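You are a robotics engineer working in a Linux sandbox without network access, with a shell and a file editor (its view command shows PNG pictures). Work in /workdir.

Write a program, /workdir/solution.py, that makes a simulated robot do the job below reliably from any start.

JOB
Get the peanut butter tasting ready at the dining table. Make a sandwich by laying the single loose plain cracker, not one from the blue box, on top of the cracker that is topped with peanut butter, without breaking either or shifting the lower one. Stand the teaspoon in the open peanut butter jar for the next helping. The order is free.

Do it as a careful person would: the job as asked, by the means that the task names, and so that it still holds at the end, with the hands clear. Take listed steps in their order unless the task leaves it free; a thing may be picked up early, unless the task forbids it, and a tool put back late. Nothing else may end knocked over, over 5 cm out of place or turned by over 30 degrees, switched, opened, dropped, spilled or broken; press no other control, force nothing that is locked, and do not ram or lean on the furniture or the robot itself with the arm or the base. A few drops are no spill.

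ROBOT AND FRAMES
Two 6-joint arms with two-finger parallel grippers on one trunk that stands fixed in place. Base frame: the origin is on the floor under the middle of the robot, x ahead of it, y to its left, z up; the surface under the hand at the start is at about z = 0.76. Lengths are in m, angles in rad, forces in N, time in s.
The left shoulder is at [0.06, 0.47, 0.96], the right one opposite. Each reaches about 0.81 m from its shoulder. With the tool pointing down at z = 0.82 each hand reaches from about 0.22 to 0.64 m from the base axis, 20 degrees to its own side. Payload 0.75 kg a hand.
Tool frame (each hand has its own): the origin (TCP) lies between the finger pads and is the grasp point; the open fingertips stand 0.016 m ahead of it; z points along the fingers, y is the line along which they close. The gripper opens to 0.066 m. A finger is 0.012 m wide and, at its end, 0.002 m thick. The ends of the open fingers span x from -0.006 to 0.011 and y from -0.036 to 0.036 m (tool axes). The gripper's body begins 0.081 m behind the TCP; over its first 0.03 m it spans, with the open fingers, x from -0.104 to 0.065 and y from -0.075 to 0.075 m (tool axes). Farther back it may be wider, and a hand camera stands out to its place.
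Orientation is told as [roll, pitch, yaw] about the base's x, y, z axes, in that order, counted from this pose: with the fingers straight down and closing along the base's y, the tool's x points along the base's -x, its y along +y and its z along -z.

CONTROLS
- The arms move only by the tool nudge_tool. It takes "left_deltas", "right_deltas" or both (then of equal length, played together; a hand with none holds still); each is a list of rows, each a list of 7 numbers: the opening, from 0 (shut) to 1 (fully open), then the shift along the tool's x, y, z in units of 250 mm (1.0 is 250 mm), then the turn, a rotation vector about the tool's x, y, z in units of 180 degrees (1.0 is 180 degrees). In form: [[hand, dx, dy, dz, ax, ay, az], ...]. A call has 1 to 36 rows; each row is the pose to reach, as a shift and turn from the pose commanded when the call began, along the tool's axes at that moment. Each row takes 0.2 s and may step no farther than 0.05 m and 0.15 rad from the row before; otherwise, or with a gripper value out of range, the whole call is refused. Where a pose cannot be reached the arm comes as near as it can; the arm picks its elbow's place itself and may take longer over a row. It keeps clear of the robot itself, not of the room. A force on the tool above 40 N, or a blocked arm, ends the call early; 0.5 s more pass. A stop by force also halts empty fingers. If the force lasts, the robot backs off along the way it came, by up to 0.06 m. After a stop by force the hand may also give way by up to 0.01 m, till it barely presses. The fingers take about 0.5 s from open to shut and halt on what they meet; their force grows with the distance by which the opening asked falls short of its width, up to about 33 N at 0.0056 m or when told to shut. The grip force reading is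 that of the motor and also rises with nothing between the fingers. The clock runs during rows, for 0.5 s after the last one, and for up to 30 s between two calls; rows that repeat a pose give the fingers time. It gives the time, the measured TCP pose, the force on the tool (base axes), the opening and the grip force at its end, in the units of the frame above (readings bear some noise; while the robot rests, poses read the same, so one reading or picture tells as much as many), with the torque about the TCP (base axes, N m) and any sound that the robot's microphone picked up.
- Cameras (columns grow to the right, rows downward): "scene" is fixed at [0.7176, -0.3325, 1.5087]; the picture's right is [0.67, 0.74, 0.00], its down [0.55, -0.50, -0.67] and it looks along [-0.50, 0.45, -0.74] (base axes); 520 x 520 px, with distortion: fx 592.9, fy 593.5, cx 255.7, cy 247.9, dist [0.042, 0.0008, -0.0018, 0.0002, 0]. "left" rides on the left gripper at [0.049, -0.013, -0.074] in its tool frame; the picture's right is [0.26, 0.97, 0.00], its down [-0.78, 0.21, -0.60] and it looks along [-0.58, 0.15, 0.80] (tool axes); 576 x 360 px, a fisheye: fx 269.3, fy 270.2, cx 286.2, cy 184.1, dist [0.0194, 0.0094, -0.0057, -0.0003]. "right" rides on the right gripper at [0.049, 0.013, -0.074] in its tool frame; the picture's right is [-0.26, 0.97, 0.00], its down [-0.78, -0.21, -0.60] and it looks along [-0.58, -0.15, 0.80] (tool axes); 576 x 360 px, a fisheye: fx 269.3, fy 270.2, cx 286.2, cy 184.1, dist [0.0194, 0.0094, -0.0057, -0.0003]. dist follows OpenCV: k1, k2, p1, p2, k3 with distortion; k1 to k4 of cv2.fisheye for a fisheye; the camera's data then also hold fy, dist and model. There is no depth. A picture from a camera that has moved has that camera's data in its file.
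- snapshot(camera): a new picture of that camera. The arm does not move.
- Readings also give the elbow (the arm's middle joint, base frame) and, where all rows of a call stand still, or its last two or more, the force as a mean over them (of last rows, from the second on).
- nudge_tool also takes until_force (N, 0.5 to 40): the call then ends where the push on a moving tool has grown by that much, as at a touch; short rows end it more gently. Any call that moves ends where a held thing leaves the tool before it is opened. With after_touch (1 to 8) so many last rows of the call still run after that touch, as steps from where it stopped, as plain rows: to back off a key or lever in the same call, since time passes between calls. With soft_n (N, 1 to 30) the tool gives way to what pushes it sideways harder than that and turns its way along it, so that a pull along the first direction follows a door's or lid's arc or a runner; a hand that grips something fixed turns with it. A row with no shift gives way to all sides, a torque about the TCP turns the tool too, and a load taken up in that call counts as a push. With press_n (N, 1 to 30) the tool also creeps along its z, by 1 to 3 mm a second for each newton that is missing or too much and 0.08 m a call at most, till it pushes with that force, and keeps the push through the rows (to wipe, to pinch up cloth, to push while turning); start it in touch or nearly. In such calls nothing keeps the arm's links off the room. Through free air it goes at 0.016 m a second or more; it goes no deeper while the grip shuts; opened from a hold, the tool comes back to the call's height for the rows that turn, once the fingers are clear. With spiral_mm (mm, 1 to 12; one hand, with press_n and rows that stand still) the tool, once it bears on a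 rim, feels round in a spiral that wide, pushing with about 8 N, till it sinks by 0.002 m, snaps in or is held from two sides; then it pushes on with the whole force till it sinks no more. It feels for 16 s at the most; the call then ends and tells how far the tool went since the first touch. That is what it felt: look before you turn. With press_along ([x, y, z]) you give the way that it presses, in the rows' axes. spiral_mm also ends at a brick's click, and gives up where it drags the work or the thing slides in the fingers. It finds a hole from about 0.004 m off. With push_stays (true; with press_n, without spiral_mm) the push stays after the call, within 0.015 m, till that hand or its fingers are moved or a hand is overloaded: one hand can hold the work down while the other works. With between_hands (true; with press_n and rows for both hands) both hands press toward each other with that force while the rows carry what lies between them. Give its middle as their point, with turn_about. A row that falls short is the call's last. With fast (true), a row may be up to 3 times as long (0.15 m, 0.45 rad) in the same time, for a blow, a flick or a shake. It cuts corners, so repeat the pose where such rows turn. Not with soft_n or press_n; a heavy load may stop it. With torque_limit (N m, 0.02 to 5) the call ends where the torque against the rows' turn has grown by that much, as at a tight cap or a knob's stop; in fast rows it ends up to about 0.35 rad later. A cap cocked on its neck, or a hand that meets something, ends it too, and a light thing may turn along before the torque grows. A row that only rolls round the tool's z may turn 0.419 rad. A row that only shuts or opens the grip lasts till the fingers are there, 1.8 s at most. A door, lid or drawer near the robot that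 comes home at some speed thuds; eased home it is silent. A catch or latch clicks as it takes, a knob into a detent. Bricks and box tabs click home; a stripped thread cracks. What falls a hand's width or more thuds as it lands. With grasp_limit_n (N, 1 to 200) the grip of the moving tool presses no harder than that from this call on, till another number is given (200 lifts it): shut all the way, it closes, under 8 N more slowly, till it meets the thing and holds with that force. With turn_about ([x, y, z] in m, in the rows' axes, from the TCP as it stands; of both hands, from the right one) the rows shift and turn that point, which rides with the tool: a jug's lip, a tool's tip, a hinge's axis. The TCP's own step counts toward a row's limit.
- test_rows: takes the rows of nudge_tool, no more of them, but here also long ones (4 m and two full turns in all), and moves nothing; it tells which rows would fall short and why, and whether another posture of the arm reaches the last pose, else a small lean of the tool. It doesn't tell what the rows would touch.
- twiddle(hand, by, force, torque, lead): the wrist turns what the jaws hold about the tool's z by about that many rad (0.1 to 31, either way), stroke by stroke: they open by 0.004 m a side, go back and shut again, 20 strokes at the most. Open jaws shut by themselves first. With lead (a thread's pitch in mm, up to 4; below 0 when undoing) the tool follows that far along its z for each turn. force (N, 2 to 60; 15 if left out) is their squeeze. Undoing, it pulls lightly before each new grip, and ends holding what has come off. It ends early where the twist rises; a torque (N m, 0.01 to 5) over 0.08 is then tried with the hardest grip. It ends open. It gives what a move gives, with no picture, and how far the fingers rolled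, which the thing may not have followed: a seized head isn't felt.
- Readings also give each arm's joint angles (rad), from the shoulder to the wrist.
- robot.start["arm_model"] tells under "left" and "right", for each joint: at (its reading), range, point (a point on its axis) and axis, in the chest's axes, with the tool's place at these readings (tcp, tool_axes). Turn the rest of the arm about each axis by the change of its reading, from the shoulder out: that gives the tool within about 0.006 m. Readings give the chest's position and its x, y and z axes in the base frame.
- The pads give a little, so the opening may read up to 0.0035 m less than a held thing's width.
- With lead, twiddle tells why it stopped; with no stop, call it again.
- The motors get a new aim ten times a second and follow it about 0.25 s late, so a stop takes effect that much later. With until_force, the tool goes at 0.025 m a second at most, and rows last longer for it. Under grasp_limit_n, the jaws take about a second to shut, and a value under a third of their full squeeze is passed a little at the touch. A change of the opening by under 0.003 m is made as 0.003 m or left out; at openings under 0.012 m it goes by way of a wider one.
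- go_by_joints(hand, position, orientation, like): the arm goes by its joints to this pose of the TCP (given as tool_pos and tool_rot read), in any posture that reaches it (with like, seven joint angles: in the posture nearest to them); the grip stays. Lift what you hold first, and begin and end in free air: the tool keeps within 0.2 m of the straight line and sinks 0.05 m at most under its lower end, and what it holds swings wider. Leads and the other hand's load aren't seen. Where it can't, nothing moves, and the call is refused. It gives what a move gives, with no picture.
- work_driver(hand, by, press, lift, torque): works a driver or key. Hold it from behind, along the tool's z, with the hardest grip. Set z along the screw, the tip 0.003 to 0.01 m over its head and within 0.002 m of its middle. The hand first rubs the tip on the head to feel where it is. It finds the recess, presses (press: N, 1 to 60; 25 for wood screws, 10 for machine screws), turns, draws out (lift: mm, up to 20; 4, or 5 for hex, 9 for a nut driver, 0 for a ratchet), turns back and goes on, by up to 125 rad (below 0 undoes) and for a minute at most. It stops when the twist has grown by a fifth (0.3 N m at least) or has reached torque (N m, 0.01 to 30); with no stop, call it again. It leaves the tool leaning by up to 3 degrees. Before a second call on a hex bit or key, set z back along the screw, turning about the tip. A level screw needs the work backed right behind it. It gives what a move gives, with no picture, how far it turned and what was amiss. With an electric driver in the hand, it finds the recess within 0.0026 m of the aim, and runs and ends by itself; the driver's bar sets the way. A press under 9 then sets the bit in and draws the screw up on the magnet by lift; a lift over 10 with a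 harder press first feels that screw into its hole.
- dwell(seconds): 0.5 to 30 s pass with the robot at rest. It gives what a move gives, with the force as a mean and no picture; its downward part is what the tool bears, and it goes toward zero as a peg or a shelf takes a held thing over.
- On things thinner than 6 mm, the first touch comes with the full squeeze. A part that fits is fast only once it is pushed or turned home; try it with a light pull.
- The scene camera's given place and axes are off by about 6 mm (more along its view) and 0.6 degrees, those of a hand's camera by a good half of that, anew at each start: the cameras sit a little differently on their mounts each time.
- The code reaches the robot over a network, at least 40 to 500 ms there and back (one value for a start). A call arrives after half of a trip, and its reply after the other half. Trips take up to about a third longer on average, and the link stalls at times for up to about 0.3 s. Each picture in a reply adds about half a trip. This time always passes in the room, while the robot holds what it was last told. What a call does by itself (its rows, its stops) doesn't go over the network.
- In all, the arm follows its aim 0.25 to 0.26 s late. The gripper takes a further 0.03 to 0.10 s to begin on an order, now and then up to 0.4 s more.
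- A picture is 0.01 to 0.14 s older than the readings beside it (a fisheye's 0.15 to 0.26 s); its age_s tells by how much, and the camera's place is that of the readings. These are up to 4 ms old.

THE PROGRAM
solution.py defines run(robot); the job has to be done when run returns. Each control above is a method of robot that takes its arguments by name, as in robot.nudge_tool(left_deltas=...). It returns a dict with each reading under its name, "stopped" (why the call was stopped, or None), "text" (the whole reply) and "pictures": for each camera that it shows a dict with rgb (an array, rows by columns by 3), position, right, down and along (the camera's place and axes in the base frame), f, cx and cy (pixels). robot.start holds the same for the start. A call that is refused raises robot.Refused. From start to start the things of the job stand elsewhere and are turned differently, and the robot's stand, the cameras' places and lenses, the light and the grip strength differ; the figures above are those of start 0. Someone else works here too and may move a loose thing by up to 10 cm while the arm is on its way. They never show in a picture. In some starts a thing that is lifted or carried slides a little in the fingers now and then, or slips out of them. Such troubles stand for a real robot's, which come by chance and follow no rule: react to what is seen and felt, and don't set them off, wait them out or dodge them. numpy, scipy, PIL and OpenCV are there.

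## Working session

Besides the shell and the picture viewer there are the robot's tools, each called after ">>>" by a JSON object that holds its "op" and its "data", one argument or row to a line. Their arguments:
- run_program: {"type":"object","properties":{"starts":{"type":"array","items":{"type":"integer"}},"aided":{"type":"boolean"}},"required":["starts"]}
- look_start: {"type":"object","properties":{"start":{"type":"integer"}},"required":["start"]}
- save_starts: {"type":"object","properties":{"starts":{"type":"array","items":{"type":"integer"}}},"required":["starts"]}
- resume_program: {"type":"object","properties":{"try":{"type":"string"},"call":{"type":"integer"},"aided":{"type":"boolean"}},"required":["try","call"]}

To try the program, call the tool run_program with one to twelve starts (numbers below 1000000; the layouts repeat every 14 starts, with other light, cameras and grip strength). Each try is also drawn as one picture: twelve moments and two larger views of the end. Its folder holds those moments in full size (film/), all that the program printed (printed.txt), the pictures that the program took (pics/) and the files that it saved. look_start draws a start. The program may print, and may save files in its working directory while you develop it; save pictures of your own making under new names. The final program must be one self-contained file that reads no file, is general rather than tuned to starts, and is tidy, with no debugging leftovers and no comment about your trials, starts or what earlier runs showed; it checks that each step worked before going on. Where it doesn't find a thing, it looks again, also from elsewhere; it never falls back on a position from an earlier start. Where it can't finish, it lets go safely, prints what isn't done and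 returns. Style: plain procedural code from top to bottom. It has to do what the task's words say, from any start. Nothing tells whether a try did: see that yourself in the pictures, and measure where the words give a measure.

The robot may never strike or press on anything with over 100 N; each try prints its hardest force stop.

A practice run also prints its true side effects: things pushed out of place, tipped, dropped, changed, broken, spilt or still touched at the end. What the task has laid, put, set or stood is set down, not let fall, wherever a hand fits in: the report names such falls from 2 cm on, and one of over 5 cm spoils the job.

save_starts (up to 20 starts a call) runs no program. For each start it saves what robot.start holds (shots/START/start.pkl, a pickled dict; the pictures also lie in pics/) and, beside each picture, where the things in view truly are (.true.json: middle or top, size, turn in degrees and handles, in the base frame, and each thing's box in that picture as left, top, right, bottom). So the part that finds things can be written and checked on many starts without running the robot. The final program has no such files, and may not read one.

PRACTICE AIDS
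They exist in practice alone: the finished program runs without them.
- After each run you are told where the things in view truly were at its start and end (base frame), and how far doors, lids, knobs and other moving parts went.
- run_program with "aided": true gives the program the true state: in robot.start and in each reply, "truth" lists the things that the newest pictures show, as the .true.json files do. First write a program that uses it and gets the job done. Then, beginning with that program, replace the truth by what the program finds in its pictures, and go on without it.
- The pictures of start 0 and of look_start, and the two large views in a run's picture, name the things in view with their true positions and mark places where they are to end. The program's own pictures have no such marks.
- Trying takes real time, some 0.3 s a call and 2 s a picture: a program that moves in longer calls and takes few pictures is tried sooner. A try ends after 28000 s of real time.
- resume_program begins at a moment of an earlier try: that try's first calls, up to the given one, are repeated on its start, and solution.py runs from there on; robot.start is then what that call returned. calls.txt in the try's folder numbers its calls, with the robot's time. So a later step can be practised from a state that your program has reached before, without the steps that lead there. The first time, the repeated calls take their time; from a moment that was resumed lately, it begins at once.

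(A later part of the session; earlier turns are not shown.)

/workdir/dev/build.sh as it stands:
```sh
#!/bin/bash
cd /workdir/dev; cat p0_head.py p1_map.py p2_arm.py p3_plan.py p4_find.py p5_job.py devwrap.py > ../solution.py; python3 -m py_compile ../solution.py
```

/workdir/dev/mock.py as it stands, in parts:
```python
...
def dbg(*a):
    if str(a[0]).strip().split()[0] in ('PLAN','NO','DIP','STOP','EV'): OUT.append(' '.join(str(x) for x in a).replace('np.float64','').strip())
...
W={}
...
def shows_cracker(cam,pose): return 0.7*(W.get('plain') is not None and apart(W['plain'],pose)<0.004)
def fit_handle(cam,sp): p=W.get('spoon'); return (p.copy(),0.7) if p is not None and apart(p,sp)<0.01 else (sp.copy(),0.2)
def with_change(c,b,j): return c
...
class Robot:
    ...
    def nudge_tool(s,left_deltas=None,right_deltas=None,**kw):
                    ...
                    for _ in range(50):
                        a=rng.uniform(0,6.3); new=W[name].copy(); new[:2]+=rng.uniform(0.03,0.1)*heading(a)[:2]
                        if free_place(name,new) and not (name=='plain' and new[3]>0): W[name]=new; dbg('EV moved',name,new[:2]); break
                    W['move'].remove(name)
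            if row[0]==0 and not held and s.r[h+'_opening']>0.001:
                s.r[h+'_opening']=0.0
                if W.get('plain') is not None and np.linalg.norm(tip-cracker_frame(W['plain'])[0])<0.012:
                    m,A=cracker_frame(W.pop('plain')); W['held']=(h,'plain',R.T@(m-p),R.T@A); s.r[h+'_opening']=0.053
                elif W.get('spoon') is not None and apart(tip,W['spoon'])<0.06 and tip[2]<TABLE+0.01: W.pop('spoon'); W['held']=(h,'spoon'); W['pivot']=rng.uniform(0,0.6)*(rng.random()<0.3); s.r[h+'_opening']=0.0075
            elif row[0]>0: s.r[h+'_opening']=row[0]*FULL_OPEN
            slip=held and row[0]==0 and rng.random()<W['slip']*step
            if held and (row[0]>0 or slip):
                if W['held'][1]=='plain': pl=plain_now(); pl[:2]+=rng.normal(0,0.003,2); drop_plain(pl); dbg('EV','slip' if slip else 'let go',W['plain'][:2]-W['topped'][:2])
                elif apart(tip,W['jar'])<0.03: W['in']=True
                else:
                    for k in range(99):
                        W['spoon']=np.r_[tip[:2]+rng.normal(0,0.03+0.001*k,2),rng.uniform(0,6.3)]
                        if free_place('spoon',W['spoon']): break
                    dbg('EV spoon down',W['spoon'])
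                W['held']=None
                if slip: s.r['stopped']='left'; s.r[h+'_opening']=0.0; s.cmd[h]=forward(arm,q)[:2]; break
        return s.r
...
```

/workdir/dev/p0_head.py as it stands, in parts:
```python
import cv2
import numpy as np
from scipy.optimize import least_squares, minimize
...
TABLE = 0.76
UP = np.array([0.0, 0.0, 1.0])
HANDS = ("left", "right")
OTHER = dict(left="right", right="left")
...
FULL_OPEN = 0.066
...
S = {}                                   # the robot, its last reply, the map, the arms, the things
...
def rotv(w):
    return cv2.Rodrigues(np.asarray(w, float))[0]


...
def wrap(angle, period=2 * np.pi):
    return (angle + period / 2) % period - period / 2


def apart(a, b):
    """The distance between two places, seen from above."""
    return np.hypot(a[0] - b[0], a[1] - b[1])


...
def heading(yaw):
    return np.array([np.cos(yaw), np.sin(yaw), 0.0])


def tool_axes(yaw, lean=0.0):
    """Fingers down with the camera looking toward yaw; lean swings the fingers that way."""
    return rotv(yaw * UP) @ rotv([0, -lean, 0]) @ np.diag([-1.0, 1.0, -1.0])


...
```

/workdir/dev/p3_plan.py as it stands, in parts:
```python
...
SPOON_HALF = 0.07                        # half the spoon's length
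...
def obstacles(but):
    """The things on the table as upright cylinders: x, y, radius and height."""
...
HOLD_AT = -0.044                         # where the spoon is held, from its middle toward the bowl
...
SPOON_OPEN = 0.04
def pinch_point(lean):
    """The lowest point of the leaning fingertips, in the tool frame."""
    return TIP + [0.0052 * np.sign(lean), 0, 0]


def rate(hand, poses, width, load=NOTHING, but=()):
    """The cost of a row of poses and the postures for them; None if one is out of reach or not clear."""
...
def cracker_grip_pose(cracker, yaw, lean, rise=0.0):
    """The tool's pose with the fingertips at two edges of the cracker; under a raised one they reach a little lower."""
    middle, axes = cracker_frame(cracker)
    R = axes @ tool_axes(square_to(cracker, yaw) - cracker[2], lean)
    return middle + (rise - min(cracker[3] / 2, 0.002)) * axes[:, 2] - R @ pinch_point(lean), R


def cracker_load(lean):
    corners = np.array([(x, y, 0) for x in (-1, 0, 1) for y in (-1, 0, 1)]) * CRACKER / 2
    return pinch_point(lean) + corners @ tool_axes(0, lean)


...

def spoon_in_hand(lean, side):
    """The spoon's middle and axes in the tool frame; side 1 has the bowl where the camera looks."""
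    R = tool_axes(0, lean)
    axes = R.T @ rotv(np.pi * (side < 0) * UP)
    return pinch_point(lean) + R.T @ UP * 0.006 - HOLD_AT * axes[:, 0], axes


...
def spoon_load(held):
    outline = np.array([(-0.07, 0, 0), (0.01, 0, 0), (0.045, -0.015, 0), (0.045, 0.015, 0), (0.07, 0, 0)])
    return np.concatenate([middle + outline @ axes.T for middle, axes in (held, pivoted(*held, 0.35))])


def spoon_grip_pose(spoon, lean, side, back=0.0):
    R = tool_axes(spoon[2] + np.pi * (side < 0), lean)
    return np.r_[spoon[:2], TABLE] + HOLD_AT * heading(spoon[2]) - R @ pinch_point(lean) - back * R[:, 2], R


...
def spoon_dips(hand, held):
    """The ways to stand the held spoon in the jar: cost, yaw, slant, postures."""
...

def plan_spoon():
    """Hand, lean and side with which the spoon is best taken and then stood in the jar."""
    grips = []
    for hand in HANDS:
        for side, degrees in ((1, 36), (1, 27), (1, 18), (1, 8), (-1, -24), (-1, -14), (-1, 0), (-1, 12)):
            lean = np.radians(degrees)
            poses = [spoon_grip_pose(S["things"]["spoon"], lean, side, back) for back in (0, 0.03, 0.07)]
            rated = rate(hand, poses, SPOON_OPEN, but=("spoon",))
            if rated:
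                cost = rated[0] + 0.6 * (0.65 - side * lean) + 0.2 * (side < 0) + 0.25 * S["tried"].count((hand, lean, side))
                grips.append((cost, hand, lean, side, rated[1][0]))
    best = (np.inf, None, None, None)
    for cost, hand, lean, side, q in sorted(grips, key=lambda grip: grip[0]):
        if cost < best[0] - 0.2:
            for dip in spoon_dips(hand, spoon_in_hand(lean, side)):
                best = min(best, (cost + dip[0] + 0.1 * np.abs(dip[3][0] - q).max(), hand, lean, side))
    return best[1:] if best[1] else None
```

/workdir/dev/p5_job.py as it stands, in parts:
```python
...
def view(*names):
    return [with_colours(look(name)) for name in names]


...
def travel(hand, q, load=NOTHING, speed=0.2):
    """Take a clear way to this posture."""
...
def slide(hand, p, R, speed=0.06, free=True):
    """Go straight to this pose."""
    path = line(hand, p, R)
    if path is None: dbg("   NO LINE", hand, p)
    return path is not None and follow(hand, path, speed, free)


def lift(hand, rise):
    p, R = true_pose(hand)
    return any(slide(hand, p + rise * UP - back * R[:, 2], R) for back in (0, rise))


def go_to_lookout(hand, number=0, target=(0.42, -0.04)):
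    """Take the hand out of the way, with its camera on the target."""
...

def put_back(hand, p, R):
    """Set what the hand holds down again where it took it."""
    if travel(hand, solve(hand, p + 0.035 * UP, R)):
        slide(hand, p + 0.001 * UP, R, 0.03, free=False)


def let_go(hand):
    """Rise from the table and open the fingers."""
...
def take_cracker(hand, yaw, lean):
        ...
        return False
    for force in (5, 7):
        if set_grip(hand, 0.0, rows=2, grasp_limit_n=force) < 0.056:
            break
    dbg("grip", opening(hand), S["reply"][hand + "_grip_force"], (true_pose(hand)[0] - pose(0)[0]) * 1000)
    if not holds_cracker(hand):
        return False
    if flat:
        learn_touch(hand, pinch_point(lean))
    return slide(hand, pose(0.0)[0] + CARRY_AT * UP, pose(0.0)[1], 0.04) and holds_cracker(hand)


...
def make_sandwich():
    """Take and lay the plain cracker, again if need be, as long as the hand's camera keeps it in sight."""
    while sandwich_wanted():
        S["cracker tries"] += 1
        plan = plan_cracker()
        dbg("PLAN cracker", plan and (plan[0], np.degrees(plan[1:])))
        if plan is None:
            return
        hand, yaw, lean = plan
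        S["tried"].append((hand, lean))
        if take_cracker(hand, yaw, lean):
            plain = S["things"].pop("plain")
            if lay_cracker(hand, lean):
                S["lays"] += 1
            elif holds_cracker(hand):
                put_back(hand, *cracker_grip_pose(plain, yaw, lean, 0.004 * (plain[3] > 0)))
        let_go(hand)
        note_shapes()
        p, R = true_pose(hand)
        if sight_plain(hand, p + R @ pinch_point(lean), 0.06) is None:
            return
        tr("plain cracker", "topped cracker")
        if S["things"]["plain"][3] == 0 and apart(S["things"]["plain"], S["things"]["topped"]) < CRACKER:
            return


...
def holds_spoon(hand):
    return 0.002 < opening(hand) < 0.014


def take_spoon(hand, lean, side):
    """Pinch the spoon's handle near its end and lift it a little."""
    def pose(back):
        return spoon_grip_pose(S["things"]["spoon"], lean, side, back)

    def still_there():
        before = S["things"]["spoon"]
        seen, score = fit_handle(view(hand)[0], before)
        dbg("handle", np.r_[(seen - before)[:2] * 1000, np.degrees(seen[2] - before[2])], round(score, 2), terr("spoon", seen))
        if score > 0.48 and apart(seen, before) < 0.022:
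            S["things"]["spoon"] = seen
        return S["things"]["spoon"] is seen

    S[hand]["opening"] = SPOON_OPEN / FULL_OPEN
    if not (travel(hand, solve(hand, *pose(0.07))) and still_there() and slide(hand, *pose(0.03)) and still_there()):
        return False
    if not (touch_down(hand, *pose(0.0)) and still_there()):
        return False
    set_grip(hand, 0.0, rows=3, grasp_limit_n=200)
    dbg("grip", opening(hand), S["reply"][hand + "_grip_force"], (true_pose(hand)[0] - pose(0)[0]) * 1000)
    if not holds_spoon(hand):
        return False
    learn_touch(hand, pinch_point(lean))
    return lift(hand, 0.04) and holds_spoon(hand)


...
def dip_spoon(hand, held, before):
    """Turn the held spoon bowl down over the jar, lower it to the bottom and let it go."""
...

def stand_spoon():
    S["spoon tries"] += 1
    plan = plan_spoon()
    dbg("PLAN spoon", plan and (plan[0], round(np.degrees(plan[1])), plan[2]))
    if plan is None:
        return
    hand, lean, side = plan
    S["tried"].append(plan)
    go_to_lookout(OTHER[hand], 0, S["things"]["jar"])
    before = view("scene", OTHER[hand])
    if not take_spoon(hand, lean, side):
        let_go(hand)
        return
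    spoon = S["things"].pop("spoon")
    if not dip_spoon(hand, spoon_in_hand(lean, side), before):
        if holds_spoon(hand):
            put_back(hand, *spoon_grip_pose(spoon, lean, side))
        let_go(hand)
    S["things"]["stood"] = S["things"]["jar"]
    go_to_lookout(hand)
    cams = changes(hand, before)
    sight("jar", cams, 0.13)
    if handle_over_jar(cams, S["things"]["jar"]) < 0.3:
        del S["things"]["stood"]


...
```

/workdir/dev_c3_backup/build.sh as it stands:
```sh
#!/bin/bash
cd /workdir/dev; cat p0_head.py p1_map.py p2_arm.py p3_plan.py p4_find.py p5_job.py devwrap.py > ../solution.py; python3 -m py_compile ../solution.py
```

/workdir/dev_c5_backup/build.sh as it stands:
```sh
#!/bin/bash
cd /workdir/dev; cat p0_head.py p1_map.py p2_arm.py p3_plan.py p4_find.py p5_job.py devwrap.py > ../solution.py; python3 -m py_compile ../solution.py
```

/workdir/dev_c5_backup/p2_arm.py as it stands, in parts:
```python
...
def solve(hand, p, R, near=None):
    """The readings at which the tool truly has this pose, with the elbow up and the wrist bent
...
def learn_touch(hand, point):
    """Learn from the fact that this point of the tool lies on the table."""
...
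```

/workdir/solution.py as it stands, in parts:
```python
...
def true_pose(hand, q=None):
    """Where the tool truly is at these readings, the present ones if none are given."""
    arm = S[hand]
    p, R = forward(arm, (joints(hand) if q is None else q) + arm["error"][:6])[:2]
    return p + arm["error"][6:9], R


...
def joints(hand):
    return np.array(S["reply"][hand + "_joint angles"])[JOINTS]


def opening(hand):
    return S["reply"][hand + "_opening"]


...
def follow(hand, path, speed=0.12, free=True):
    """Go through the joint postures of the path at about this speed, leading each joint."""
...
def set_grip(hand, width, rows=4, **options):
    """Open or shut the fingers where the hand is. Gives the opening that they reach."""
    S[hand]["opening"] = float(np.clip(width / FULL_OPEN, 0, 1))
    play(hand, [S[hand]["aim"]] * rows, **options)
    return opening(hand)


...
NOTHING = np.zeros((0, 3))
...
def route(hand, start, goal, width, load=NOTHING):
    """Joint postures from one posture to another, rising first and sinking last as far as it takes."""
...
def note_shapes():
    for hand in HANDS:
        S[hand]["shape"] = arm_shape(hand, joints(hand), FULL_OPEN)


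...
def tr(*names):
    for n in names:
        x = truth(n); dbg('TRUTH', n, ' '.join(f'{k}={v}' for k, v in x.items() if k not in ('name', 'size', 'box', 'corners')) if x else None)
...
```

```bash
cd /workdir/dev; cp -r /workdir/dev /workdir/dev_c6a_backup; python3 - <<'EOF'
s = open('p3_plan.py').read()
s = s.replace('''def spoon_in_hand(lean, side):
    """The spoon's middle and axes in the tool frame; side 1 has the bowl where the camera looks."""
    R = tool_axes(0, lean)
    axes = R.T @ rotv(np.pi * (side < 0) * UP)
    return pinch_point(lean) + R.T @ UP * 0.006 - HOLD_AT * axes[:, 0], axes
''', '''# A grip on the spoon is the tool's lean, its side (1 has the bowl where the camera looks) and the place on the handle.

def spoon_in_hand(grip):
    """The spoon's middle and axes in the tool frame."""
    lean, side, place = grip
    R = tool_axes(0, lean)
    axes = R.T @ rotv(np.pi * (side < 0) * UP)
    return pinch_point(lean) + R.T @ UP * 0.006 - place * axes[:, 0], axes
''')
s = s.replace('''def spoon_grip_pose(spoon, lean, side, back=0.0):
    R = tool_axes(spoon[2] + np.pi * (side < 0), lean)
    return np.r_[spoon[:2], TABLE] + HOLD_AT * heading(spoon[2]) - R @ pinch_point(lean) - back * R[:, 2], R
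''', '''def spoon_grip_pose(spoon, grip, back=0.0):
    lean, side, place = grip
    R = tool_axes(spoon[2] + np.pi * (side < 0), lean)
    return np.r_[spoon[:2], TABLE] + place * heading(spoon[2]) - R @ pinch_point(lean) - back * R[:, 2], R
''')
s = s[:s.index('def plan_spoon():')] + '''def spoon_grips(spoon, places):
    """The ways to pinch the spoon at these places on its handle, best first: cost, hand, grip, posture."""
    grips = []
    for hand, grip in product(HANDS, product(np.radians([-24, -14, 0, 10, 18, 27, 36]), (1, -1), places)):
        rated = rate(hand, [spoon_grip_pose(spoon, grip, back) for back in (0, 0.03, 0.07)], SPOON_OPEN, but=("spoon",))
        if rated:
            lean, side, _ = grip
            cost = rated[0] + 0.6 * (0.65 - side * lean) + 0.2 * (side < 0) + 0.25 * S["tried"].count((hand, grip))
            grips.append((cost, hand, grip, rated[1][0]))
    return sorted(grips, key=lambda entry: entry[0])


def plan_spoon(spoon):
    """Hand and grip with which the spoon is best taken from this pose and then stood in the jar."""
    best = (np.inf, None, None)
    for cost, hand, grip, q in spoon_grips(spoon, [HOLD_AT]):
        if cost < best[0] - 0.2:
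            for dip in spoon_dips(hand, spoon_in_hand(grip)):
                best = min(best, (cost + dip[0] + 0.1 * np.abs(dip[3][0] - q).max(), hand, grip))
    return best[1:] if best[1] else None


def plan_shift(spoon):
    """Hand and grip to move the spoon with, and a pose for it from which it can be taken to the jar."""
    def room(pose):
        things = obstacles(but=("spoon",))
        points = pose[:2] + np.outer(np.linspace(-SPOON_HALF, SPOON_HALF, 6), heading(pose[2])[:2])
        wanted = things[:, 2] + np.where(things[:, 3] > 0.05, 0.07, 0.04)
        return min((cdist(points, things[:, :2]) - wanted).min(), points[:, 0].min() - 0.24, 0.52 - points[:, 0].max())

    poses = product(np.arange(0.28, 0.5, 0.04), np.arange(S["edge"] + 0.2, 0.24, 0.04), spoon[2] + np.arange(8) * np.pi / 4)
    poses = [pose for pose in np.array(list(poses)) if room(pose) > 0]
    poses.sort(key=lambda pose: apart(pose, spoon) + 0.05 * abs(wrap(pose[2] - spoon[2])))
    for _, hand, grip, _ in spoon_grips(spoon, (-0.058, HOLD_AT, -0.028, -0.012, 0.002))[:6]:
        for pose in poses[:60]:
            rated = rate(hand, [spoon_grip_pose(pose, grip, back) for back in (0, 0.04)], SPOON_OPEN, but=("spoon",))
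            if rated and rated[0] < 0.5 and plan_spoon(pose):
                return hand, grip, pose
    return None


'''
open('p3_plan.py', 'w').write(s)

s = open('p0_head.py').read()
s = s.replace('import cv2\n', 'from itertools import product\n\nimport cv2\n', 1)
open('p0_head.py', 'w').write(s)

s = open('p5_job.py').read()
s = s.replace('''def put_back(hand, p, R):
    """Set what the hand holds down again where it took it."""
    if travel(hand, solve(hand, p + 0.035 * UP, R)):
        slide(hand, p + 0.001 * UP, R, 0.03, free=False)
''', '''def set_down(hand, p, R, load):
    """Lower what the hand holds onto the table, with the tool at this pose."""
    return travel(hand, solve(hand, p + 0.035 * UP, R), load, 0.12) and slide(hand, p + 0.001 * UP, R, 0.03, free=False)
''')
s = s.replace("put_back(hand, *cracker_grip_pose(plain, yaw, lean, 0.004 * (plain[3] > 0)))", "set_down(hand, *cracker_grip_pose(plain, yaw, lean, 0.004 * (plain[3] > 0)), cracker_load(lean))")
s = s.replace('''def take_spoon(hand, lean, side):
    """Pinch the spoon's handle near its end and lift it a little."""
    def pose(back):
        return spoon_grip_pose(S["things"]["spoon"], lean, side, back)
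''', '''def take_spoon(hand, grip):
    """Pinch the spoon's handle and lift it a little."""
    def pose(back):
        return spoon_grip_pose(S["things"]["spoon"], grip, back)
''')
s = s.replace('''    S[hand]["opening"] = SPOON_OPEN / FULL_OPEN
''', '''    S["tried"].append((hand, grip))
    S[hand]["opening"] = SPOON_OPEN / FULL_OPEN
''')
s = s.replace('''    learn_touch(hand, pinch_point(lean))
    return lift(hand, 0.04) and holds_spoon(hand)''', '''    learn_touch(hand, pinch_point(grip[0]))
    return lift(hand, 0.04) and holds_spoon(hand)''')
old = s[s.index('def stand_spoon():'):s.index('    S["things"]["stood"] = S["things"]["jar"]')]
s = s.replace(old, '''def shift_spoon():
    """Move a spoon that lies awkwardly, as close by the jar, to a better place."""
    plan = plan_shift(S["things"]["spoon"])
    dbg("PLAN shift", plan)
    if plan is None:
        return
    hand, grip, goal = plan
    if take_spoon(hand, grip):
        for pose in (goal, S["things"].pop("spoon")):
            if not holds_spoon(hand) or set_down(hand, *spoon_grip_pose(pose, grip), spoon_load(spoon_in_hand(grip))):
                break
    let_go(hand)


def stand_spoon():
    S["spoon tries"] += 1
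    plan = plan_spoon(S["things"]["spoon"])
    dbg("PLAN spoon", plan and (plan[0], round(np.degrees(plan[1][0])), plan[1][1]))
    if plan is None:
        shift_spoon()
        return
    hand, grip = plan
    go_to_lookout(OTHER[hand], 0, S["things"]["jar"])
    before = view("scene", OTHER[hand])
    if not take_spoon(hand, grip):
        let_go(hand)
        return
    spoon, held = S["things"].pop("spoon"), spoon_in_hand(grip)
    if not dip_spoon(hand, held, before):
        if holds_spoon(hand):
            set_down(hand, *spoon_grip_pose(spoon, grip), spoon_load(held))
        let_go(hand)
''')
open('p5_job.py', 'w').write(s)

s = open('mock.py').read()
s = s.replace('''W.pop('spoon'); W['held']=(h,'spoon');''', '''sp=W.pop('spoon'); W['held']=(h,'spoon',R.T@(np.r_[sp[:2],TABLE]-p),R.T@heading(sp[2]));''')
s = s.replace('''                else:
                    for k in range(99):''', '''                elif tip[2]<TABLE+0.012:
                    m=p+R@W['held'][2]; a=R@W['held'][3]; W['spoon']=np.r_[m[:2],np.arctan2(a[1],a[0])]; dbg('EV spoon set',W['spoon'])
                else:
                    for k in range(99):''')
s = s.replace("apart(tip,W['spoon'])<0.06 and", "apart(tip,W['spoon'])<0.07 and").replace("apart(p,sp)<0.01 else", "apart(p,sp)<0.02 else")
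open('mock.py', 'w').write(s)
EOF
./build.sh; python3 mock.py 0 14 0 | tail -3; time python3 mock.py 0 168 0.5 | cut -c1-700 | tail -30
```

```text
ValueError: The truth value of an array with more than one element is ambiguous. Use a.any() or a.all()

3 / 14 calls 27.857142857142858 rows 351.35714285714283 NO 0
         ~~~^^^^
  File "<string>", line 1570, in run
  File "<string>", line 1479, in stand_spoon
  File "<string>", line 754, in plan_spoon
  File "<string>", line 746, in spoon_grips
ValueError: The truth value of an array with more than one element is ambiguous. Use a.any() or a.all()

166 FAIL {'plain': array([ 0.517, -0.225,  2.129,  0.016,  0.103,  0.123]), 'topped': array([ 0.513, -0.222, -1.012]), 'jar': array([0.356, 0.072, 1.257]), 'spoon': array([0.261, 0.038, 1.71 ])} 
    PLAN cracker ('right', array([0., 0.])) | STOP [0.52, 0.72, 1.05, 1.2, 1.36] -58 | EV moved topped [ 0.513 -0.222] | STOP [0.27, 0.33, 0.66, 0.68, 0.88] -58 | EV slip [-0.011  0.026] | PLAN cracker ('right', array([293.301,   0.   ])) | STOP [0.05, 0.21, 0.22, 0.36, 0.5] -58 | EV let go [ 0.004 -0.003] | Traceback (most recent call last):
  File "/workdir/dev/mock.py", line 100, in one
    try: run(rb); ok=W['in'] and W.get('plain') is not None and apart(W['plain'],W['topped'])<0.016 and not any('Not done' in o for o in OUT)
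         ~~~^^^^
  File "<string>", line 1570, in run
  File "<string>", line 1479, in stand_spoon
  File "<string>", line 754, in plan_spoon
  File "<string>", line 746, in spoon_grips
ValueError: The truth value of an array with more than one element is ambiguous. Use a.any() or a.all()

167 FAIL {'plain': array([ 0.526, -0.19 ,  3.02 ,  0.016,  0.157, -0.031]), 'topped': array([ 0.527, -0.186,  3.019]), 'jar': array([ 0.332,  0.14 , -1.1  ]), 'spoon': array([ 0.262, -0.016, -2.705])} 
    PLAN cracker ('right', array([344.,   0.])) | EV moved plain [ 0.435 -0.209] | STOP [0.05, 0.12, 0.14, 0.18, 0.33] 353 | EV let go [-0.001 -0.004] | Traceback (most recent call last):
  File "/workdir/dev/mock.py", line 100, in one
    try: run(rb); ok=W['in'] and W.get('plain') is not None and apart(W['plain'],W['topped'])<0.016 and not any('Not done' in o for o in OUT)
         ~~~^^^^
  File "<string>", line 1570, in run
  File "<string>", line 1479, in stand_spoon
  File "<string>", line 754, in plan_spoon
  File "<string>", line 746, in spoon_grips
ValueError: The truth value of an array with more than one element is ambiguous. Use a.any() or a.all()

24 / 168 calls 34.470238095238095 rows 421.63690476190476 NO 2
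real	1m51.487s
user	3m40.107s
sys	0m0.192s
```

```bash
cd /workdir/dev; sed -i 's/S\["tried"\].count((hand, grip))/S["tried"].count((hand, *grip))/' p3_plan.py; sed -i 's/S\["tried"\].append((hand, grip))/S["tried"].append((hand, *grip))/' p5_job.py; ./build.sh; python3 mock.py 0 14 0 | tail -1 | tee /tmp/m0; grep -q "14 / 14" /tmp/m0 && time python3 mock.py 0 168 0.5 | cut -c1-600 | tail -20
```

```text
14 / 14 calls 45.57142857142857 rows 561.7142857142857 NO 0
51 FAIL {'plain': array([ 0.503, -0.336, -2.531,  0.016,  0.037,  0.156]), 'topped': array([ 0.498, -0.335, -0.96 ]), 'jar': array([0.558, 0.09 , 1.641]), 'spoon': array([ 0.567, -0.004,  2.303])} 
    PLAN cracker ('right', array([11.,  0.])) | STOP [0.53, 0.6, 1.06, 1.08, 1.18] 35 | EV moved topped [ 0.498 -0.335] | STOP [0.2, 0.5, 0.81, 0.84, 1.01] 35 | EV let go [ 0.005 -0.001] | PLAN spoon ('left', 18, 1) | EV moved spoon [ 0.363 -0.182] | PLAN spoon ('right', 36, 1) | DIP [260.   0.] | EV moved jar [0.558 0.09 ] | EV spoon down [ 0.347 -0.166  2.402] | PLAN spoon ('right', 18, 1) | DIP [200.   0.] | EV spoon down [ 0.567 -0.004  2.303] | PLAN spoon None | PLAN shift None | Not done: the teaspoon is not seen standing in the jar.
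63 FAIL {'plain': array([ 0.488, -0.151,  2.391,  0.016, -0.119, -0.106]), 'topped': array([ 0.49 , -0.153, -0.75 ]), 'jar': array([ 0.507,  0.061, -0.279]), 'spoon': array([0.543, 0.139, 2.833])} 
    PLAN cracker ('right', array([-18.,  15.])) | STOP [1.37, 1.54, 1.84, 1.85, 1.92] 47 | EV moved jar [0.507 0.061] | EV let go [0.005 0.006] | PLAN cracker ('right', array([47., 28.])) | STOP [1.05, 1.24, 1.26, 1.98, 2.01] 137 | EV let go [-0.002  0.002] | PLAN spoon ('left', 18, 1) | DIP [180.   0.] | EV spoon down [0.527 0.136 0.108] | PLAN spoon None | PLAN shift ('left', ((0.6283185307179586), 1, -0.058), array([0.44 , 0.197, 0.108])) | EV spoon down [0.431 0.195 2.995] | PLAN spoon ('left', -14, -1) | EV spoon down [0.543 0.139 2.833] | PLAN shift None | Not done: the teaspoon is not s
123 FAIL {'plain': array([ 0.553, -0.206, -0.174,  0.016, -0.147,  0.062]), 'topped': array([ 0.553, -0.207, -0.175]), 'jar': array([0.344, 0.045, 0.541]), 'spoon': array([ 0.321, -0.018,  3.087])} 
    PLAN cracker ('right', array([29.,  0.])) | EV moved spoon [0.357 0.005] | STOP [0.3, 0.74, 0.75, 0.87, 0.97] -10 | EV moved topped [ 0.553 -0.207] | STOP [0.27, 0.73, 0.84, 0.91, 1.1] -10 | EV slip [0.001 0.001] | PLAN spoon ('right', 27, 1) | EV moved jar [0.344 0.045] | DIP [280.   0.] | EV spoon down [ 0.321 -0.018  3.087] | PLAN spoon None | PLAN shift None | Not done: the teaspoon is not seen standing in the jar.
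165 / 168 calls 64.98809523809524 rows 829.8095238095239 NO 2
real	4m13.915s
user	8m22.208s
sys	0m0.175s
```

```bash
cd /workdir/dev; cat > devdrop.py <<'EOF'


def sandwich_wanted(): return False
_travel = travel
DROPPED = []
def travel(hand, q, load=NOTHING, speed=0.2):
    if len(load) == 10 and not DROPPED:
        rng = np.random.default_rng(int(S["robot"].start["pictures"]["scene"]["rgb"].sum()))
        path = route(hand, joints(hand), q, opening(hand), load)
        far = [k for k, x in enumerate(path) if apart(true_pose(hand, x)[0], S["things"]["jar"]) > 0.075]
        k = max(1, int(far[-1] * rng.uniform(0.6, 1.0))) if far else 1
        follow(hand, path[:k + 1], speed)
        DROPPED.append(1); dbg("EV DROP", k, len(path), true_pose(hand)[0] * 1000)
        set_grip(hand, 0.02); set_grip(hand, 0.0); note_shapes()
        return False
    return _travel(hand, q, load, speed)
_survey = survey
def survey(cams=None):
    r = _survey(cams); tr("teaspoon"); return r
EOF
./build.sh; cat devdrop.py >> ../solution.py; cat ../sum.py
```

```text
import sys,glob,re,pickle,os
import numpy as np
np.set_printoptions(precision=1,suppress=True)
for d in sorted(sum([glob.glob(f'/workdir/runs/{a}_*') for a in sys.argv[1:]],[]),key=lambda d:(d.split('/')[-1][:3],int(d.split('start')[-1]))):
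    t=open(d+'/dbg.txt').read() if os.path.exists(d+'/dbg.txt') else ''
    print('==',d.split('/')[-1],open(d+'/printed.txt').read().strip()[-300:])
    for l in t.split('\n'):
        if re.search(r'PLAN|STOPPED|NO |grip|held|DIP|SOUND|pivot|handle in',l): print('  ',l.replace('np.float64','').replace('true in tool','')[:150])
    fin=[l for l in t.split('\n') if 'TRUTH' in l][-4:]
    try:
        c=[np.array(eval(re.search(r'centre=(\[.*?\])',l).group(1))) for l in fin]; ti=[re.search(r'tilt=(\d+)',l).group(1) for l in fin]
        print('   END cracker',(c[0]-c[1])*1000,ti[0],'spoon',(c[2]-c[3])*1000,ti[2],ti[3],fin[-1].split()[0])
    except Exception as e: print('   END ?')
```

>>> {"op": "run_program", "data": {
  "starts": [0,2,5,7],
  "aided": true
}}

```text
start 0: the program ran to its end; ended at 225 s after 96 calls; force stops 0; side effects: none; picture: runs/029_start0/film.png
truly, at the start (base frame, m): plain cracker middle [0.316, -0.064, 0.762], turned -11.0 degrees; topped cracker middle [0.471, -0.136, 0.762], turned 169.0 degrees; teaspoon middle [0.282, 0.154, 0.767], turned -85.0 degrees; peanut butter jar middle [0.448, 0.139, 0.808], turned 26.0 degrees; mini pumpkin middle [0.39, -0.428, 0.957], turned -160.0 degrees; peanut butter dollop middle [0.47, -0.136, 0.769]; browning dial middle [0.37, -0.357, 0.809], turned to 100.0 degrees (shut 0.0, open 250.0); frozen button middle [0.443, -0.374, 0.837], slid to -0.0 (shut 0.0, open 0.002); reheat button middle [0.443, -0.374, 0.813], slid to -0.0 (shut 0.0, open 0.002); jar lid middle [0.599, 0.044, 0.77], turned 180.0 degrees; cancel button middle [0.443, -0.374, 0.789], slid to -0.0 (shut 0.0, open 0.002); toaster lever middle [0.392, -0.478, 0.865], slid to -0.0 (shut 0.0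, open 0.06); silk flower bunch middle [0.374, -0.555, 1.049], turned 180.0 degrees; snack plate middle [0.565, 0.385, 0.77], turned 180.0 degrees
truly, at the end (base frame, m): plain cracker middle [0.316, -0.064, 0.762], turned -11.0 degrees; topped cracker middle [0.471, -0.136, 0.762], turned 169.0 degrees; teaspoon middle [0.462, 0.15, 0.83], turned -151.0 degrees; peanut butter jar middle [0.448, 0.139, 0.808], turned 26.0 degrees; mini pumpkin middle [0.39, -0.428, 0.957], turned -160.0 degrees; browning dial middle [0.37, -0.357, 0.809], turned to 100.0 degrees (shut 0.0, open 250.0); silk flower bunch middle [0.374, -0.555, 1.049], turned 180.0 degrees; toaster lever middle [0.392, -0.478, 0.865], slid to -0.0 (shut 0.0, open 0.06); reheat button middle [0.443, -0.374, 0.813], slid to -0.0 (shut 0.0, open 0.002); cancel button middle [0.443, -0.374, 0.789], slid to -0.0 (shut 0.0, open 0.002); toaster middle [0.388, -0.501, 0.841], turned 172.0 degrees; peanut butter dollop middle [0.47, -0.136, 0.769]; pepper shaker cap middle [0.603, -0.382, 0.864], turned 180.0 degrees; pine cone middle [0.629, -0.409, 0.943], turned -160.0 degrees
truly, parts that move: browning dial turns from 0 (shut) to 250 (open) degrees: 100 at the start, 100 to 100 on the way, 100 at the end; frozen button slides from 0 (shut) to 2 (open) mm: -0 at the start, -0 to -0 on the way, -0 at the end; reheat button slides from 0 (shut) to 2 (open) mm: -0 at the start, -0 to -0 on the way, -0 at the end; cancel button slides from 0 (shut) to 2 (open) mm: -0 at the start, -0 to -0 on the way, -0 at the end; toaster lever slides from 0 (shut) to 60 (open) mm: -0 at the start, -0 to -0 on the way, -0 at the end
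Not done: the plain cracker is not seen lying on the topped one.

start 2: the program ran to its end; ended at 233 s after 93 calls; force stops 0; side effects: none; picture: runs/029_start2/film.png
truly, at the start (base frame, m): plain cracker middle [0.328, -0.137, 0.762], turned -143.0 degrees; topped cracker middle [0.476, -0.236, 0.762], turned -19.0 degrees; teaspoon middle [0.322, -0.008, 0.767], turned -163.0 degrees; peanut butter jar middle [0.43, 0.119, 0.808], turned -98.0 degrees; mini pumpkin middle [0.39, -0.528, 0.957], turned -160.0 degrees; frozen button middle [0.443, -0.474, 0.837], slid to -0.0 (shut 0.0, open 0.002); browning dial middle [0.371, -0.456, 0.809], turned to 100.0 degrees (shut 0.0, open 250.0); reheat button middle [0.443, -0.474, 0.813], slid to -0.0 (shut 0.0, open 0.002); cancel button middle [0.443, -0.474, 0.789], slid to -0.0 (shut 0.0, open 0.002); peanut butter dollop middle [0.477, -0.236, 0.769]; pepper shaker cap middle [0.603, -0.482, 0.864], turned -180.0 degrees; pine cone middle [0.629, -0.509, 0.943], turned -160.0 degrees; toaster lever middle [0.392, -0.577, 0.865], slid to -0.0 (shut 0.0, open 0.06); silk flower bunch middle [0.374, -0.655, 1.049], turned 180.0 degrees; vase middle [0.38, -0.649, 0.976], turned 180.0 degrees; pepper shaker middle [0.603, -0.482, 0.826], turned 180.0 degrees
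truly, at the end (base frame, m): plain cracker middle [0.328, -0.137, 0.762], turned -143.0 degrees; topped cracker middle [0.476, -0.236, 0.762], turned -19.0 degrees; teaspoon middle [0.431, 0.121, 0.834], turned 43.0 degrees; peanut butter jar middle [0.43, 0.119, 0.808], turned -98.0 degrees; mini pumpkin middle [0.39, -0.528, 0.957], turned -160.0 degrees; browning dial middle [0.371, -0.456, 0.809], turned to 100.0 degrees (shut 0.0, open 250.0); toaster lever middle [0.392, -0.577, 0.865], slid to -0.0 (shut 0.0, open 0.06); reheat button middle [0.443, -0.474, 0.813], slid to -0.0 (shut 0.0, open 0.002); cancel button middle [0.443, -0.474, 0.789], slid to -0.0 (shut 0.0, open 0.002); toaster middle [0.389, -0.601, 0.841], turned 172.0 degrees; peanut butter dollop middle [0.477, -0.236, 0.769]; mug middle [0.54, 0.465, 0.807], turned -160.0 degrees; pepper shaker cap middle [0.603, -0.482, 0.864], turned -180.0 degrees
truly, parts that move: frozen button slides from 0 (shut) to 2 (open) mm: -0 at the start, -0 to -0 on the way, -0 at the end; browning dial turns from 0 (shut) to 250 (open) degrees: 100 at the start, 100 to 100 on the way, 100 at the end; reheat button slides from 0 (shut) to 2 (open) mm: -0 at the start, -0 to -0 on the way, -0 at the end; cancel button slides from 0 (shut) to 2 (open) mm: -0 at the start, -0 to -0 on the way, -0 at the end; toaster lever slides from 0 (shut) to 60 (open) mm: -0 at the start, -0 to -0 on the way, -0 at the end
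Not done: the plain cracker is not seen lying on the topped one.

start 5: the program ran to its end; ended at 175 s after 72 calls; force stops 0; side effects: none; picture: runs/029_start5/film.png
truly, at the start (base frame, m): plain cracker middle [0.318, -0.191, 0.762], turned 178.0 degrees; topped cracker middle [0.494, -0.258, 0.762], turned -142.0 degrees; teaspoon middle [0.396, 0.131, 0.767], turned -3.0 degrees; peanut butter jar middle [0.378, -0.028, 0.808], turned 85.0 degrees; peanut butter dollop middle [0.493, -0.259, 0.769]; mini pumpkin middle [0.39, -0.528, 0.957], turned -160.0 degrees; browning dial middle [0.371, -0.456, 0.809], turned to 100.0 degrees (shut 0.0, open 250.0); frozen button middle [0.443, -0.474, 0.837], slid to -0.0 (shut 0.0, open 0.002); reheat button middle [0.443, -0.474, 0.813], slid to -0.0 (shut 0.0, open 0.002); cancel button middle [0.443, -0.474, 0.789], slid to -0.0 (shut 0.0, open 0.002); jar lid middle [0.599, -0.056, 0.77], turned -180.0 degrees; toaster lever middle [0.392, -0.577, 0.865], slid to -0.0 (shut 0.0, open 0.06); silk flower bunch middle [0.374, -0.655, 1.049], turned 180.0 degrees; pepper shaker middle [0.603, -0.482, 0.826], turned 180.0 degrees; tasting card middle [0.67, -0.118, 0.76], its own corners [[0.766, -0.071, 0.76], [0.597, -0.04, 0.76], [0.574, -0.164, 0.76], [0.743, -0.195, 0.76]], 100% lying open; toaster middle [0.389, -0.601, 0.841], turned 172.0 degrees
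truly, at the end (base frame, m): plain cracker middle [0.318, -0.191, 0.762], turned 178.0 degrees; topped cracker middle [0.494, -0.258, 0.762], turned -142.0 degrees; teaspoon middle [0.375, -0.044, 0.829], turned 82.0 degrees; peanut butter jar middle [0.378, -0.028, 0.808], turned 85.0 degrees; mini pumpkin middle [0.39, -0.528, 0.957], turned -160.0 degrees; browning dial middle [0.371, -0.456, 0.809], turned to 100.0 degrees (shut 0.0, open 250.0); toaster lever middle [0.392, -0.577, 0.865], slid to -0.0 (shut 0.0, open 0.06); reheat button middle [0.443, -0.474, 0.813], slid to -0.0 (shut 0.0, open 0.002); cancel button middle [0.443, -0.474, 0.789], slid to -0.0 (shut 0.0, open 0.002); toaster middle [0.389, -0.601, 0.841], turned 172.0 degrees; peanut butter dollop middle [0.493, -0.259, 0.769]; mug middle [0.54, 0.465, 0.807], turned -160.0 degrees; pepper shaker cap middle [0.603, -0.482, 0.864], turned -180.0 degrees
truly, parts that move: browning dial turns from 0 (shut) to 250 (open) degrees: 100 at the start, 100 to 100 on the way, 100 at the end; frozen button slides from 0 (shut) to 2 (open) mm: -0 at the start, -0 to -0 on the way, -0 at the end; reheat button slides from 0 (shut) to 2 (open) mm: -0 at the start, -0 to -0 on the way, -0 at the end; cancel button slides from 0 (shut) to 2 (open) mm: -0 at the start, -0 to -0 on the way, -0 at the end; toaster lever slides from 0 (shut) to 60 (open) mm: -0 at the start, -0 to -0 on the way, -0 at the end
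Not done: the plain cracker is not seen lying on the topped one.

start 7: the program ran to its end; ended at 232 s after 96 calls; force stops 0; side effects: none; picture: runs/029_start7/film.png
truly, at the start (base frame, m): plain cracker middle [0.333, -0.039, 0.762], turned -18.0 degrees; topped cracker middle [0.49, -0.153, 0.762], turned -43.0 degrees; teaspoon middle [0.311, 0.096, 0.767], turned 180.0 degrees; peanut butter jar middle [0.432, 0.021, 0.808], turned -16.0 degrees; snack plate middle [0.565, 0.285, 0.77], turned 180.0 degrees; peanut butter dollop middle [0.491, -0.154, 0.769]; jar lid middle [0.599, -0.056, 0.77], turned 180.0 degrees
truly, at the end (base frame, m): plain cracker middle [0.333, -0.039, 0.762], turned -18.0 degrees; topped cracker middle [0.49, -0.153, 0.762], turned -43.0 degrees; teaspoon middle [0.435, 0.024, 0.834], turned 13.0 degrees; peanut butter jar middle [0.432, 0.021, 0.808], turned -16.0 degrees; mini pumpkin middle [0.39, -0.528, 0.957], turned -160.0 degrees; browning dial middle [0.37, -0.457, 0.809], turned to 100.0 degrees (shut 0.0, open 250.0); frozen button middle [0.443, -0.474, 0.837], slid to -0.0 (shut 0.0, open 0.002); reheat button middle [0.443, -0.474, 0.813], slid to -0.0 (shut 0.0, open 0.002); toaster lever middle [0.392, -0.578, 0.865], slid to -0.0 (shut 0.0, open 0.06); cancel button middle [0.443, -0.474, 0.789], slid to -0.0 (shut 0.0, open 0.002); peanut butter dollop middle [0.491, -0.154, 0.769]; toaster middle [0.388, -0.601, 0.841], turned 172.0 degrees; mug middle [0.54, 0.465, 0.807], turned -160.0 degrees
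truly, parts that move: browning dial turns from 0 (shut) to 250 (open) degrees: 100 at the start, 100 to 100 on the way, 100 at the end; reheat button slides from 0 (shut) to 2 (open) mm: -0 at the start, -0 to -0 on the way, -0 at the end; toaster lever slides from 0 (shut) to 60 (open) mm: -0 at the start, -0 to -0 on the way, -0 at the end; cancel button slides from 0 (shut) to 2 (open) mm: -0 at the start, -0 to -0 on the way, -0 at the end; frozen button slides from 0 (shut) to 2 (open) mm: -0 at the start, -0 to -0 on the way, -0 at the end
Not done: the plain cracker is not seen lying on the topped one.
```

```bash
cd /workdir/runs; for s in 0 2 5 7; do echo == $s; grep -E "PLAN|EV|grip|sight spoon|TRUTH teaspoon|handle|pivot|NO " 029_start$s/dbg.txt | cut -c1-150 | tail -n +6; done
```

```text
== 0
[51|19] handle [ 0.5 -1.7  0.2] 0.72 err [-1.9 -4.1  0.3]
[53|20] grip 0.0074 32.9 [ 0.9 -0.4  1. ]
[59|22] EV DROP 5 33 [345.5 178.5 874.6]
[72|29] handle in jar [ 2.3 41.9] [15.3 41.9]
[76|33] sight spoon 3 [339.7 153.3 226.3] 0.62 err [-3.3 -2.7  1.3]
[76|33] TRUTH teaspoon centre=[0.343, 0.156, 0.767] yaw=-135.0 tilt=13 foot_top_z=[0.757, 0.778] handles=[[0.357, 0.17, 0.767]]
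[76|33] PLAN spoon None
[76|33] PLAN shift ('left', (np.float64(-0.24434609527920614), 1, 0.002), array([0.3, 0.1, 4.7]))
[95|36] handle [-12.5  -8.3  -2.3] 0.71 err [-15.8 -10.9  -1. ]
[97|38] handle [-9.3 -9.7  0.6] 0.66 err [-25.1 -20.6  -0.3]
[104|44] handle [ 5.6 -0.2  2. ] 0.6 err [-19.4 -20.8   1.7]
[106|45] grip 0.0059 33.1 [-4.7 -0.9 -0.1]
[135|56] sight spoon 3 [311.6 155.5 284. ] 0.98 err [-2.4 -4.5 -1. ]
[135|56] TRUTH teaspoon centre=[0.314, 0.16, 0.767] yaw=-75.0 tilt=0 foot_top_z=[0.76, 0.774] handles=[[0.309, 0.179, 0.767]]
[135|56] PLAN spoon ('left', 36, 1)
[152|62] handle [-0.8  2.8  1.2] 0.93 err [-3.2 -1.7  0.2]
[155|64] handle [-0.1  2.2  1.2] 0.84 err [-3.3  0.5  1.4]
[161|69] handle [ 0.   0.5 -0.2] 0.74 err [-3.3  1.   1.1]
[162|70] grip 0.0074 32.6 [ 0.8 -0.  -0.6]
[187|77] pivot -2 [79.  13.7] [-2. -4.] [79.  15.1]
[197|84] pivot -4 [20.  0.] [ -4. -14.] [20.  0.]
[197|84] TRUTH teaspoon centre=[0.448, 0.14, 0.835] yaw=73.0 tilt=92 foot_top_z=[0.765, 0.906] handles=[[0.447, 0.14, 0.855]]
[220|92] handle in jar [75.7 99.4] [75.7 99.8]
[224|96] TRUTH teaspoon centre=[0.462, 0.15, 0.83] yaw=-151.0 tilt=73 foot_top_z=[0.761, 0.899] handles=[[0.467, 0.153, 0.849]]
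[224|96] TRUTH teaspoon centre=[0.462, 0.15, 0.83] yaw=-151.0 tilt=73 foot_top_z=[0.761, 0.899] handles=[[0.467, 0.153, 0.849]]
== 2
[62|21] handle [1.9 0.3 0.5] 0.83 err [-1.9 -2.4  0.5]
[63|22] grip 0.0076 23.6 [-3.4 -1.5  2.6]
[68|24] EV DROP 2 28 [389.5  28.3 864.9]
[90|32] handle in jar [ 1.  12.8] [ 3.9 13.2]
[94|36] sight spoon 3 [367.7  19.8 210. ] 0.86 err [-3.3 -4.2 -1. ]
[94|36] TRUTH teaspoon centre=[0.371, 0.024, 0.767] yaw=-149.0 tilt=5 foot_top_z=[0.759, 0.775] handles=[[0.387, 0.034, 0.767]]
[94|36] PLAN spoon ('left', 10, -1)
[119|43] handle [ 0.6  3.  -0.6] 0.81 err [-2.7 -1.3 -1.6]
[122|45] handle [-15.7   7.5   1.2] 0.11 err [69.6 27.3 -0.5]
[146|54] sight spoon 3 [281.4  -0.5 211.7] 0.77 err [-1.6 -3.5  0.7]
[146|54] TRUTH teaspoon centre=[0.283, 0.003, 0.767] yaw=-149.0 tilt=0 foot_top_z=[0.76, 0.774] handles=[[0.3, 0.013, 0.767]]
[146|54] PLAN spoon ('left', 18, 1)
[170|61] handle [ 0.2  1.1 -0.4] 0.8 err [-1.3 -2.4  0.3]
[172|63] handle [-1.2 -0.1  0.3] 0.79 err [-2.5 -2.5  0.6]
[178|68] handle [ 0.4 -0.5 -0.3] 0.91 err [-2.1 -2.9  0.3]
[179|69] grip 0.0076 24.1 [-1.4  1.5 -0.9]
[195|75] pivot -2 [87.3  0. ] [-2. 32.] [87.3  2.1]
[203|81] pivot 10 [22.3  0. ] [ 10. -14.] [22.3  0. ]
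[203|81] TRUTH teaspoon centre=[0.432, 0.123, 0.84] yaw=36.0 tilt=93 foot_top_z=[0.77, 0.91] handles=[[0.432, 0.123, 0.859]]
[229|89] handle in jar [ 1.8 95.8] [60.  95.8]
[232|93] TRUTH teaspoon centre=[0.431, 0.121, 0.834] yaw=43.0 tilt=95 foot_top_z=[0.763, 0.904] handles=[[0.43, 0.12, 0.853]]
[232|93] TRUTH teaspoon centre=[0.431, 0.121, 0.834] yaw=43.0 tilt=95 foot_top_z=[0.763, 0.904] handles=[[0.43, 0.12, 0.853]]
== 5
[62|21] handle [-2.4  1.6  1. ] 0.88 err [-5.7  5.3  0.7]
[64|22] grip 0.0075 21.0 [ 3.8 -3.4  2.1]
[72|24] EV DROP 15 46 [353.5 120.  988. ]
[90|31] handle in jar [ 0.3 37.9] [ 6.5 37.9]
[93|35] sight spoon 3 [381.6 114.3  56.3] 0.96 err [-0.4  4.3 -0.7]
[93|35] TRUTH teaspoon centre=[0.382, 0.11, 0.767] yaw=57.0 tilt=18 foot_top_z=[0.756, 0.779] handles=[[0.372, 0.094, 0.767]]
[93|35] PLAN spoon ('left', 10, -1)
[115|41] handle [-0.5 -0.3 -1.3] 0.89 err [-0.9  4.1 -2. ]
[118|43] handle [-1.  -1.  -0.2] 0.72 err [-1.9  3.  -2.2]
[124|48] handle [-0.3  0.4  0.3] 0.7 err [-2.2  3.5 -1.9]
[126|49] grip 0.0081 20.7 [-0.2 -3.2 -0.3]
[136|54] pivot -2 [51.2 33.3] [-2.  2.] [51.2 35.3]
[146|60] pivot 10 [16.9 12.2] [ 10. -10.] [16.9 17.4]
[146|60] TRUTH teaspoon centre=[0.377, -0.035, 0.833] yaw=91.0 tilt=83 foot_top_z=[0.762, 0.904] handles=[[0.377, -0.038, 0.852]]
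[171|68] handle in jar [82.3 53.4] [82.3 58.7]
[174|72] TRUTH teaspoon centre=[0.375, -0.044, 0.829] yaw=82.0 tilt=71 foot_top_z=[0.76, 0.899] handles=[[0.374, -0.051, 0.848]]
[174|72] TRUTH teaspoon centre=[0.375, -0.044, 0.829] yaw=82.0 tilt=71 foot_top_z=[0.76, 0.899] handles=[[0.374, -0.051, 0.848]]
== 7
[59|21] handle [2.4 0.1 0.3] 0.79 err [-1.6  2.9 -0.8]
[61|22] grip 0.0075 33.2 [-1.6 -1.5  0.1]
[66|24] EV DROP 1 28 [377.3  90.1 842.2]
[87|31] handle in jar [ 0.9 19.9] [10.3 19.9]
[90|35] sight spoon 3 [337.5  90.7 175.7] 0.95 err [-3.5  1.7  0.7]
[90|35] TRUTH teaspoon centre=[0.341, 0.089, 0.767] yaw=175.0 tilt=13 foot_top_z=[0.757, 0.778] handles=[[0.36, 0.087, 0.767]]
[90|35] PLAN spoon None
[90|35] PLAN shift ('left', (np.float64(-0.24434609527920614), 1, 0.002), array([0.4, 0.2, 3.1]))
[108|38] handle [-2.9 -1.5  1.1] 0.66 err [-6.4  0.2  1.8]
[111|40] handle [-2.5  0.2  0.1] 0.68 err [-8.9  0.4  1.9]
[117|45] handle [ 1.5 -0.3  0.3] 0.68 err [-7.4  0.1  2.2]
[119|46] grip 0.0045 33.0 [-0.2 -0.7  0.5]
[147|57] sight spoon 3 [366.  159.4 174.9] 0.94 err [-2.   1.4  0.9]
[147|57] TRUTH teaspoon centre=[0.368, 0.158, 0.767] yaw=174.0 tilt=13 foot_top_z=[0.757, 0.778] handles=[[0.387, 0.157, 0.767]]
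[147|57] PLAN spoon ('left', 18, 1)
[171|64] handle [-0.8 -0.6  0.1] 0.84 err [-2.8  0.8  1. ]
[173|66] handle [ 0.5  0.3 -0.1] 0.88 err [-2.3  1.1  0.9]
[180|71] handle [ 1.6 -0.8  1.1] 0.8 err [-0.8  0.3  2. ]
[181|72] grip 0.007 33.4 [-1.5  0.1 -0.4]
[194|78] pivot -4 [60. 67.] [-4. -6.] [60.  67.7]
[203|84] pivot -4 [12.8 13.2] [ 6. 34.] [13.1 15.8]
[203|84] TRUTH teaspoon centre=[0.435, 0.023, 0.839] yaw=29.0 tilt=95 foot_top_z=[0.768, 0.909] handles=[[0.433, 0.022, 0.858]]
[228|92] handle in jar [61.8 25.4] [78.6 50.8]
[230|96] TRUTH teaspoon centre=[0.435, 0.024, 0.834] yaw=13.0 tilt=95 foot_top_z=[0.763, 0.904] handles=[[0.434, 0.023, 0.853]]
[230|96] TRUTH teaspoon centre=[0.435, 0.024, 0.834] yaw=13.0 tilt=95 foot_top_z=[0.763, 0.904] handles=[[0.434, 0.023, 0.853]]
```

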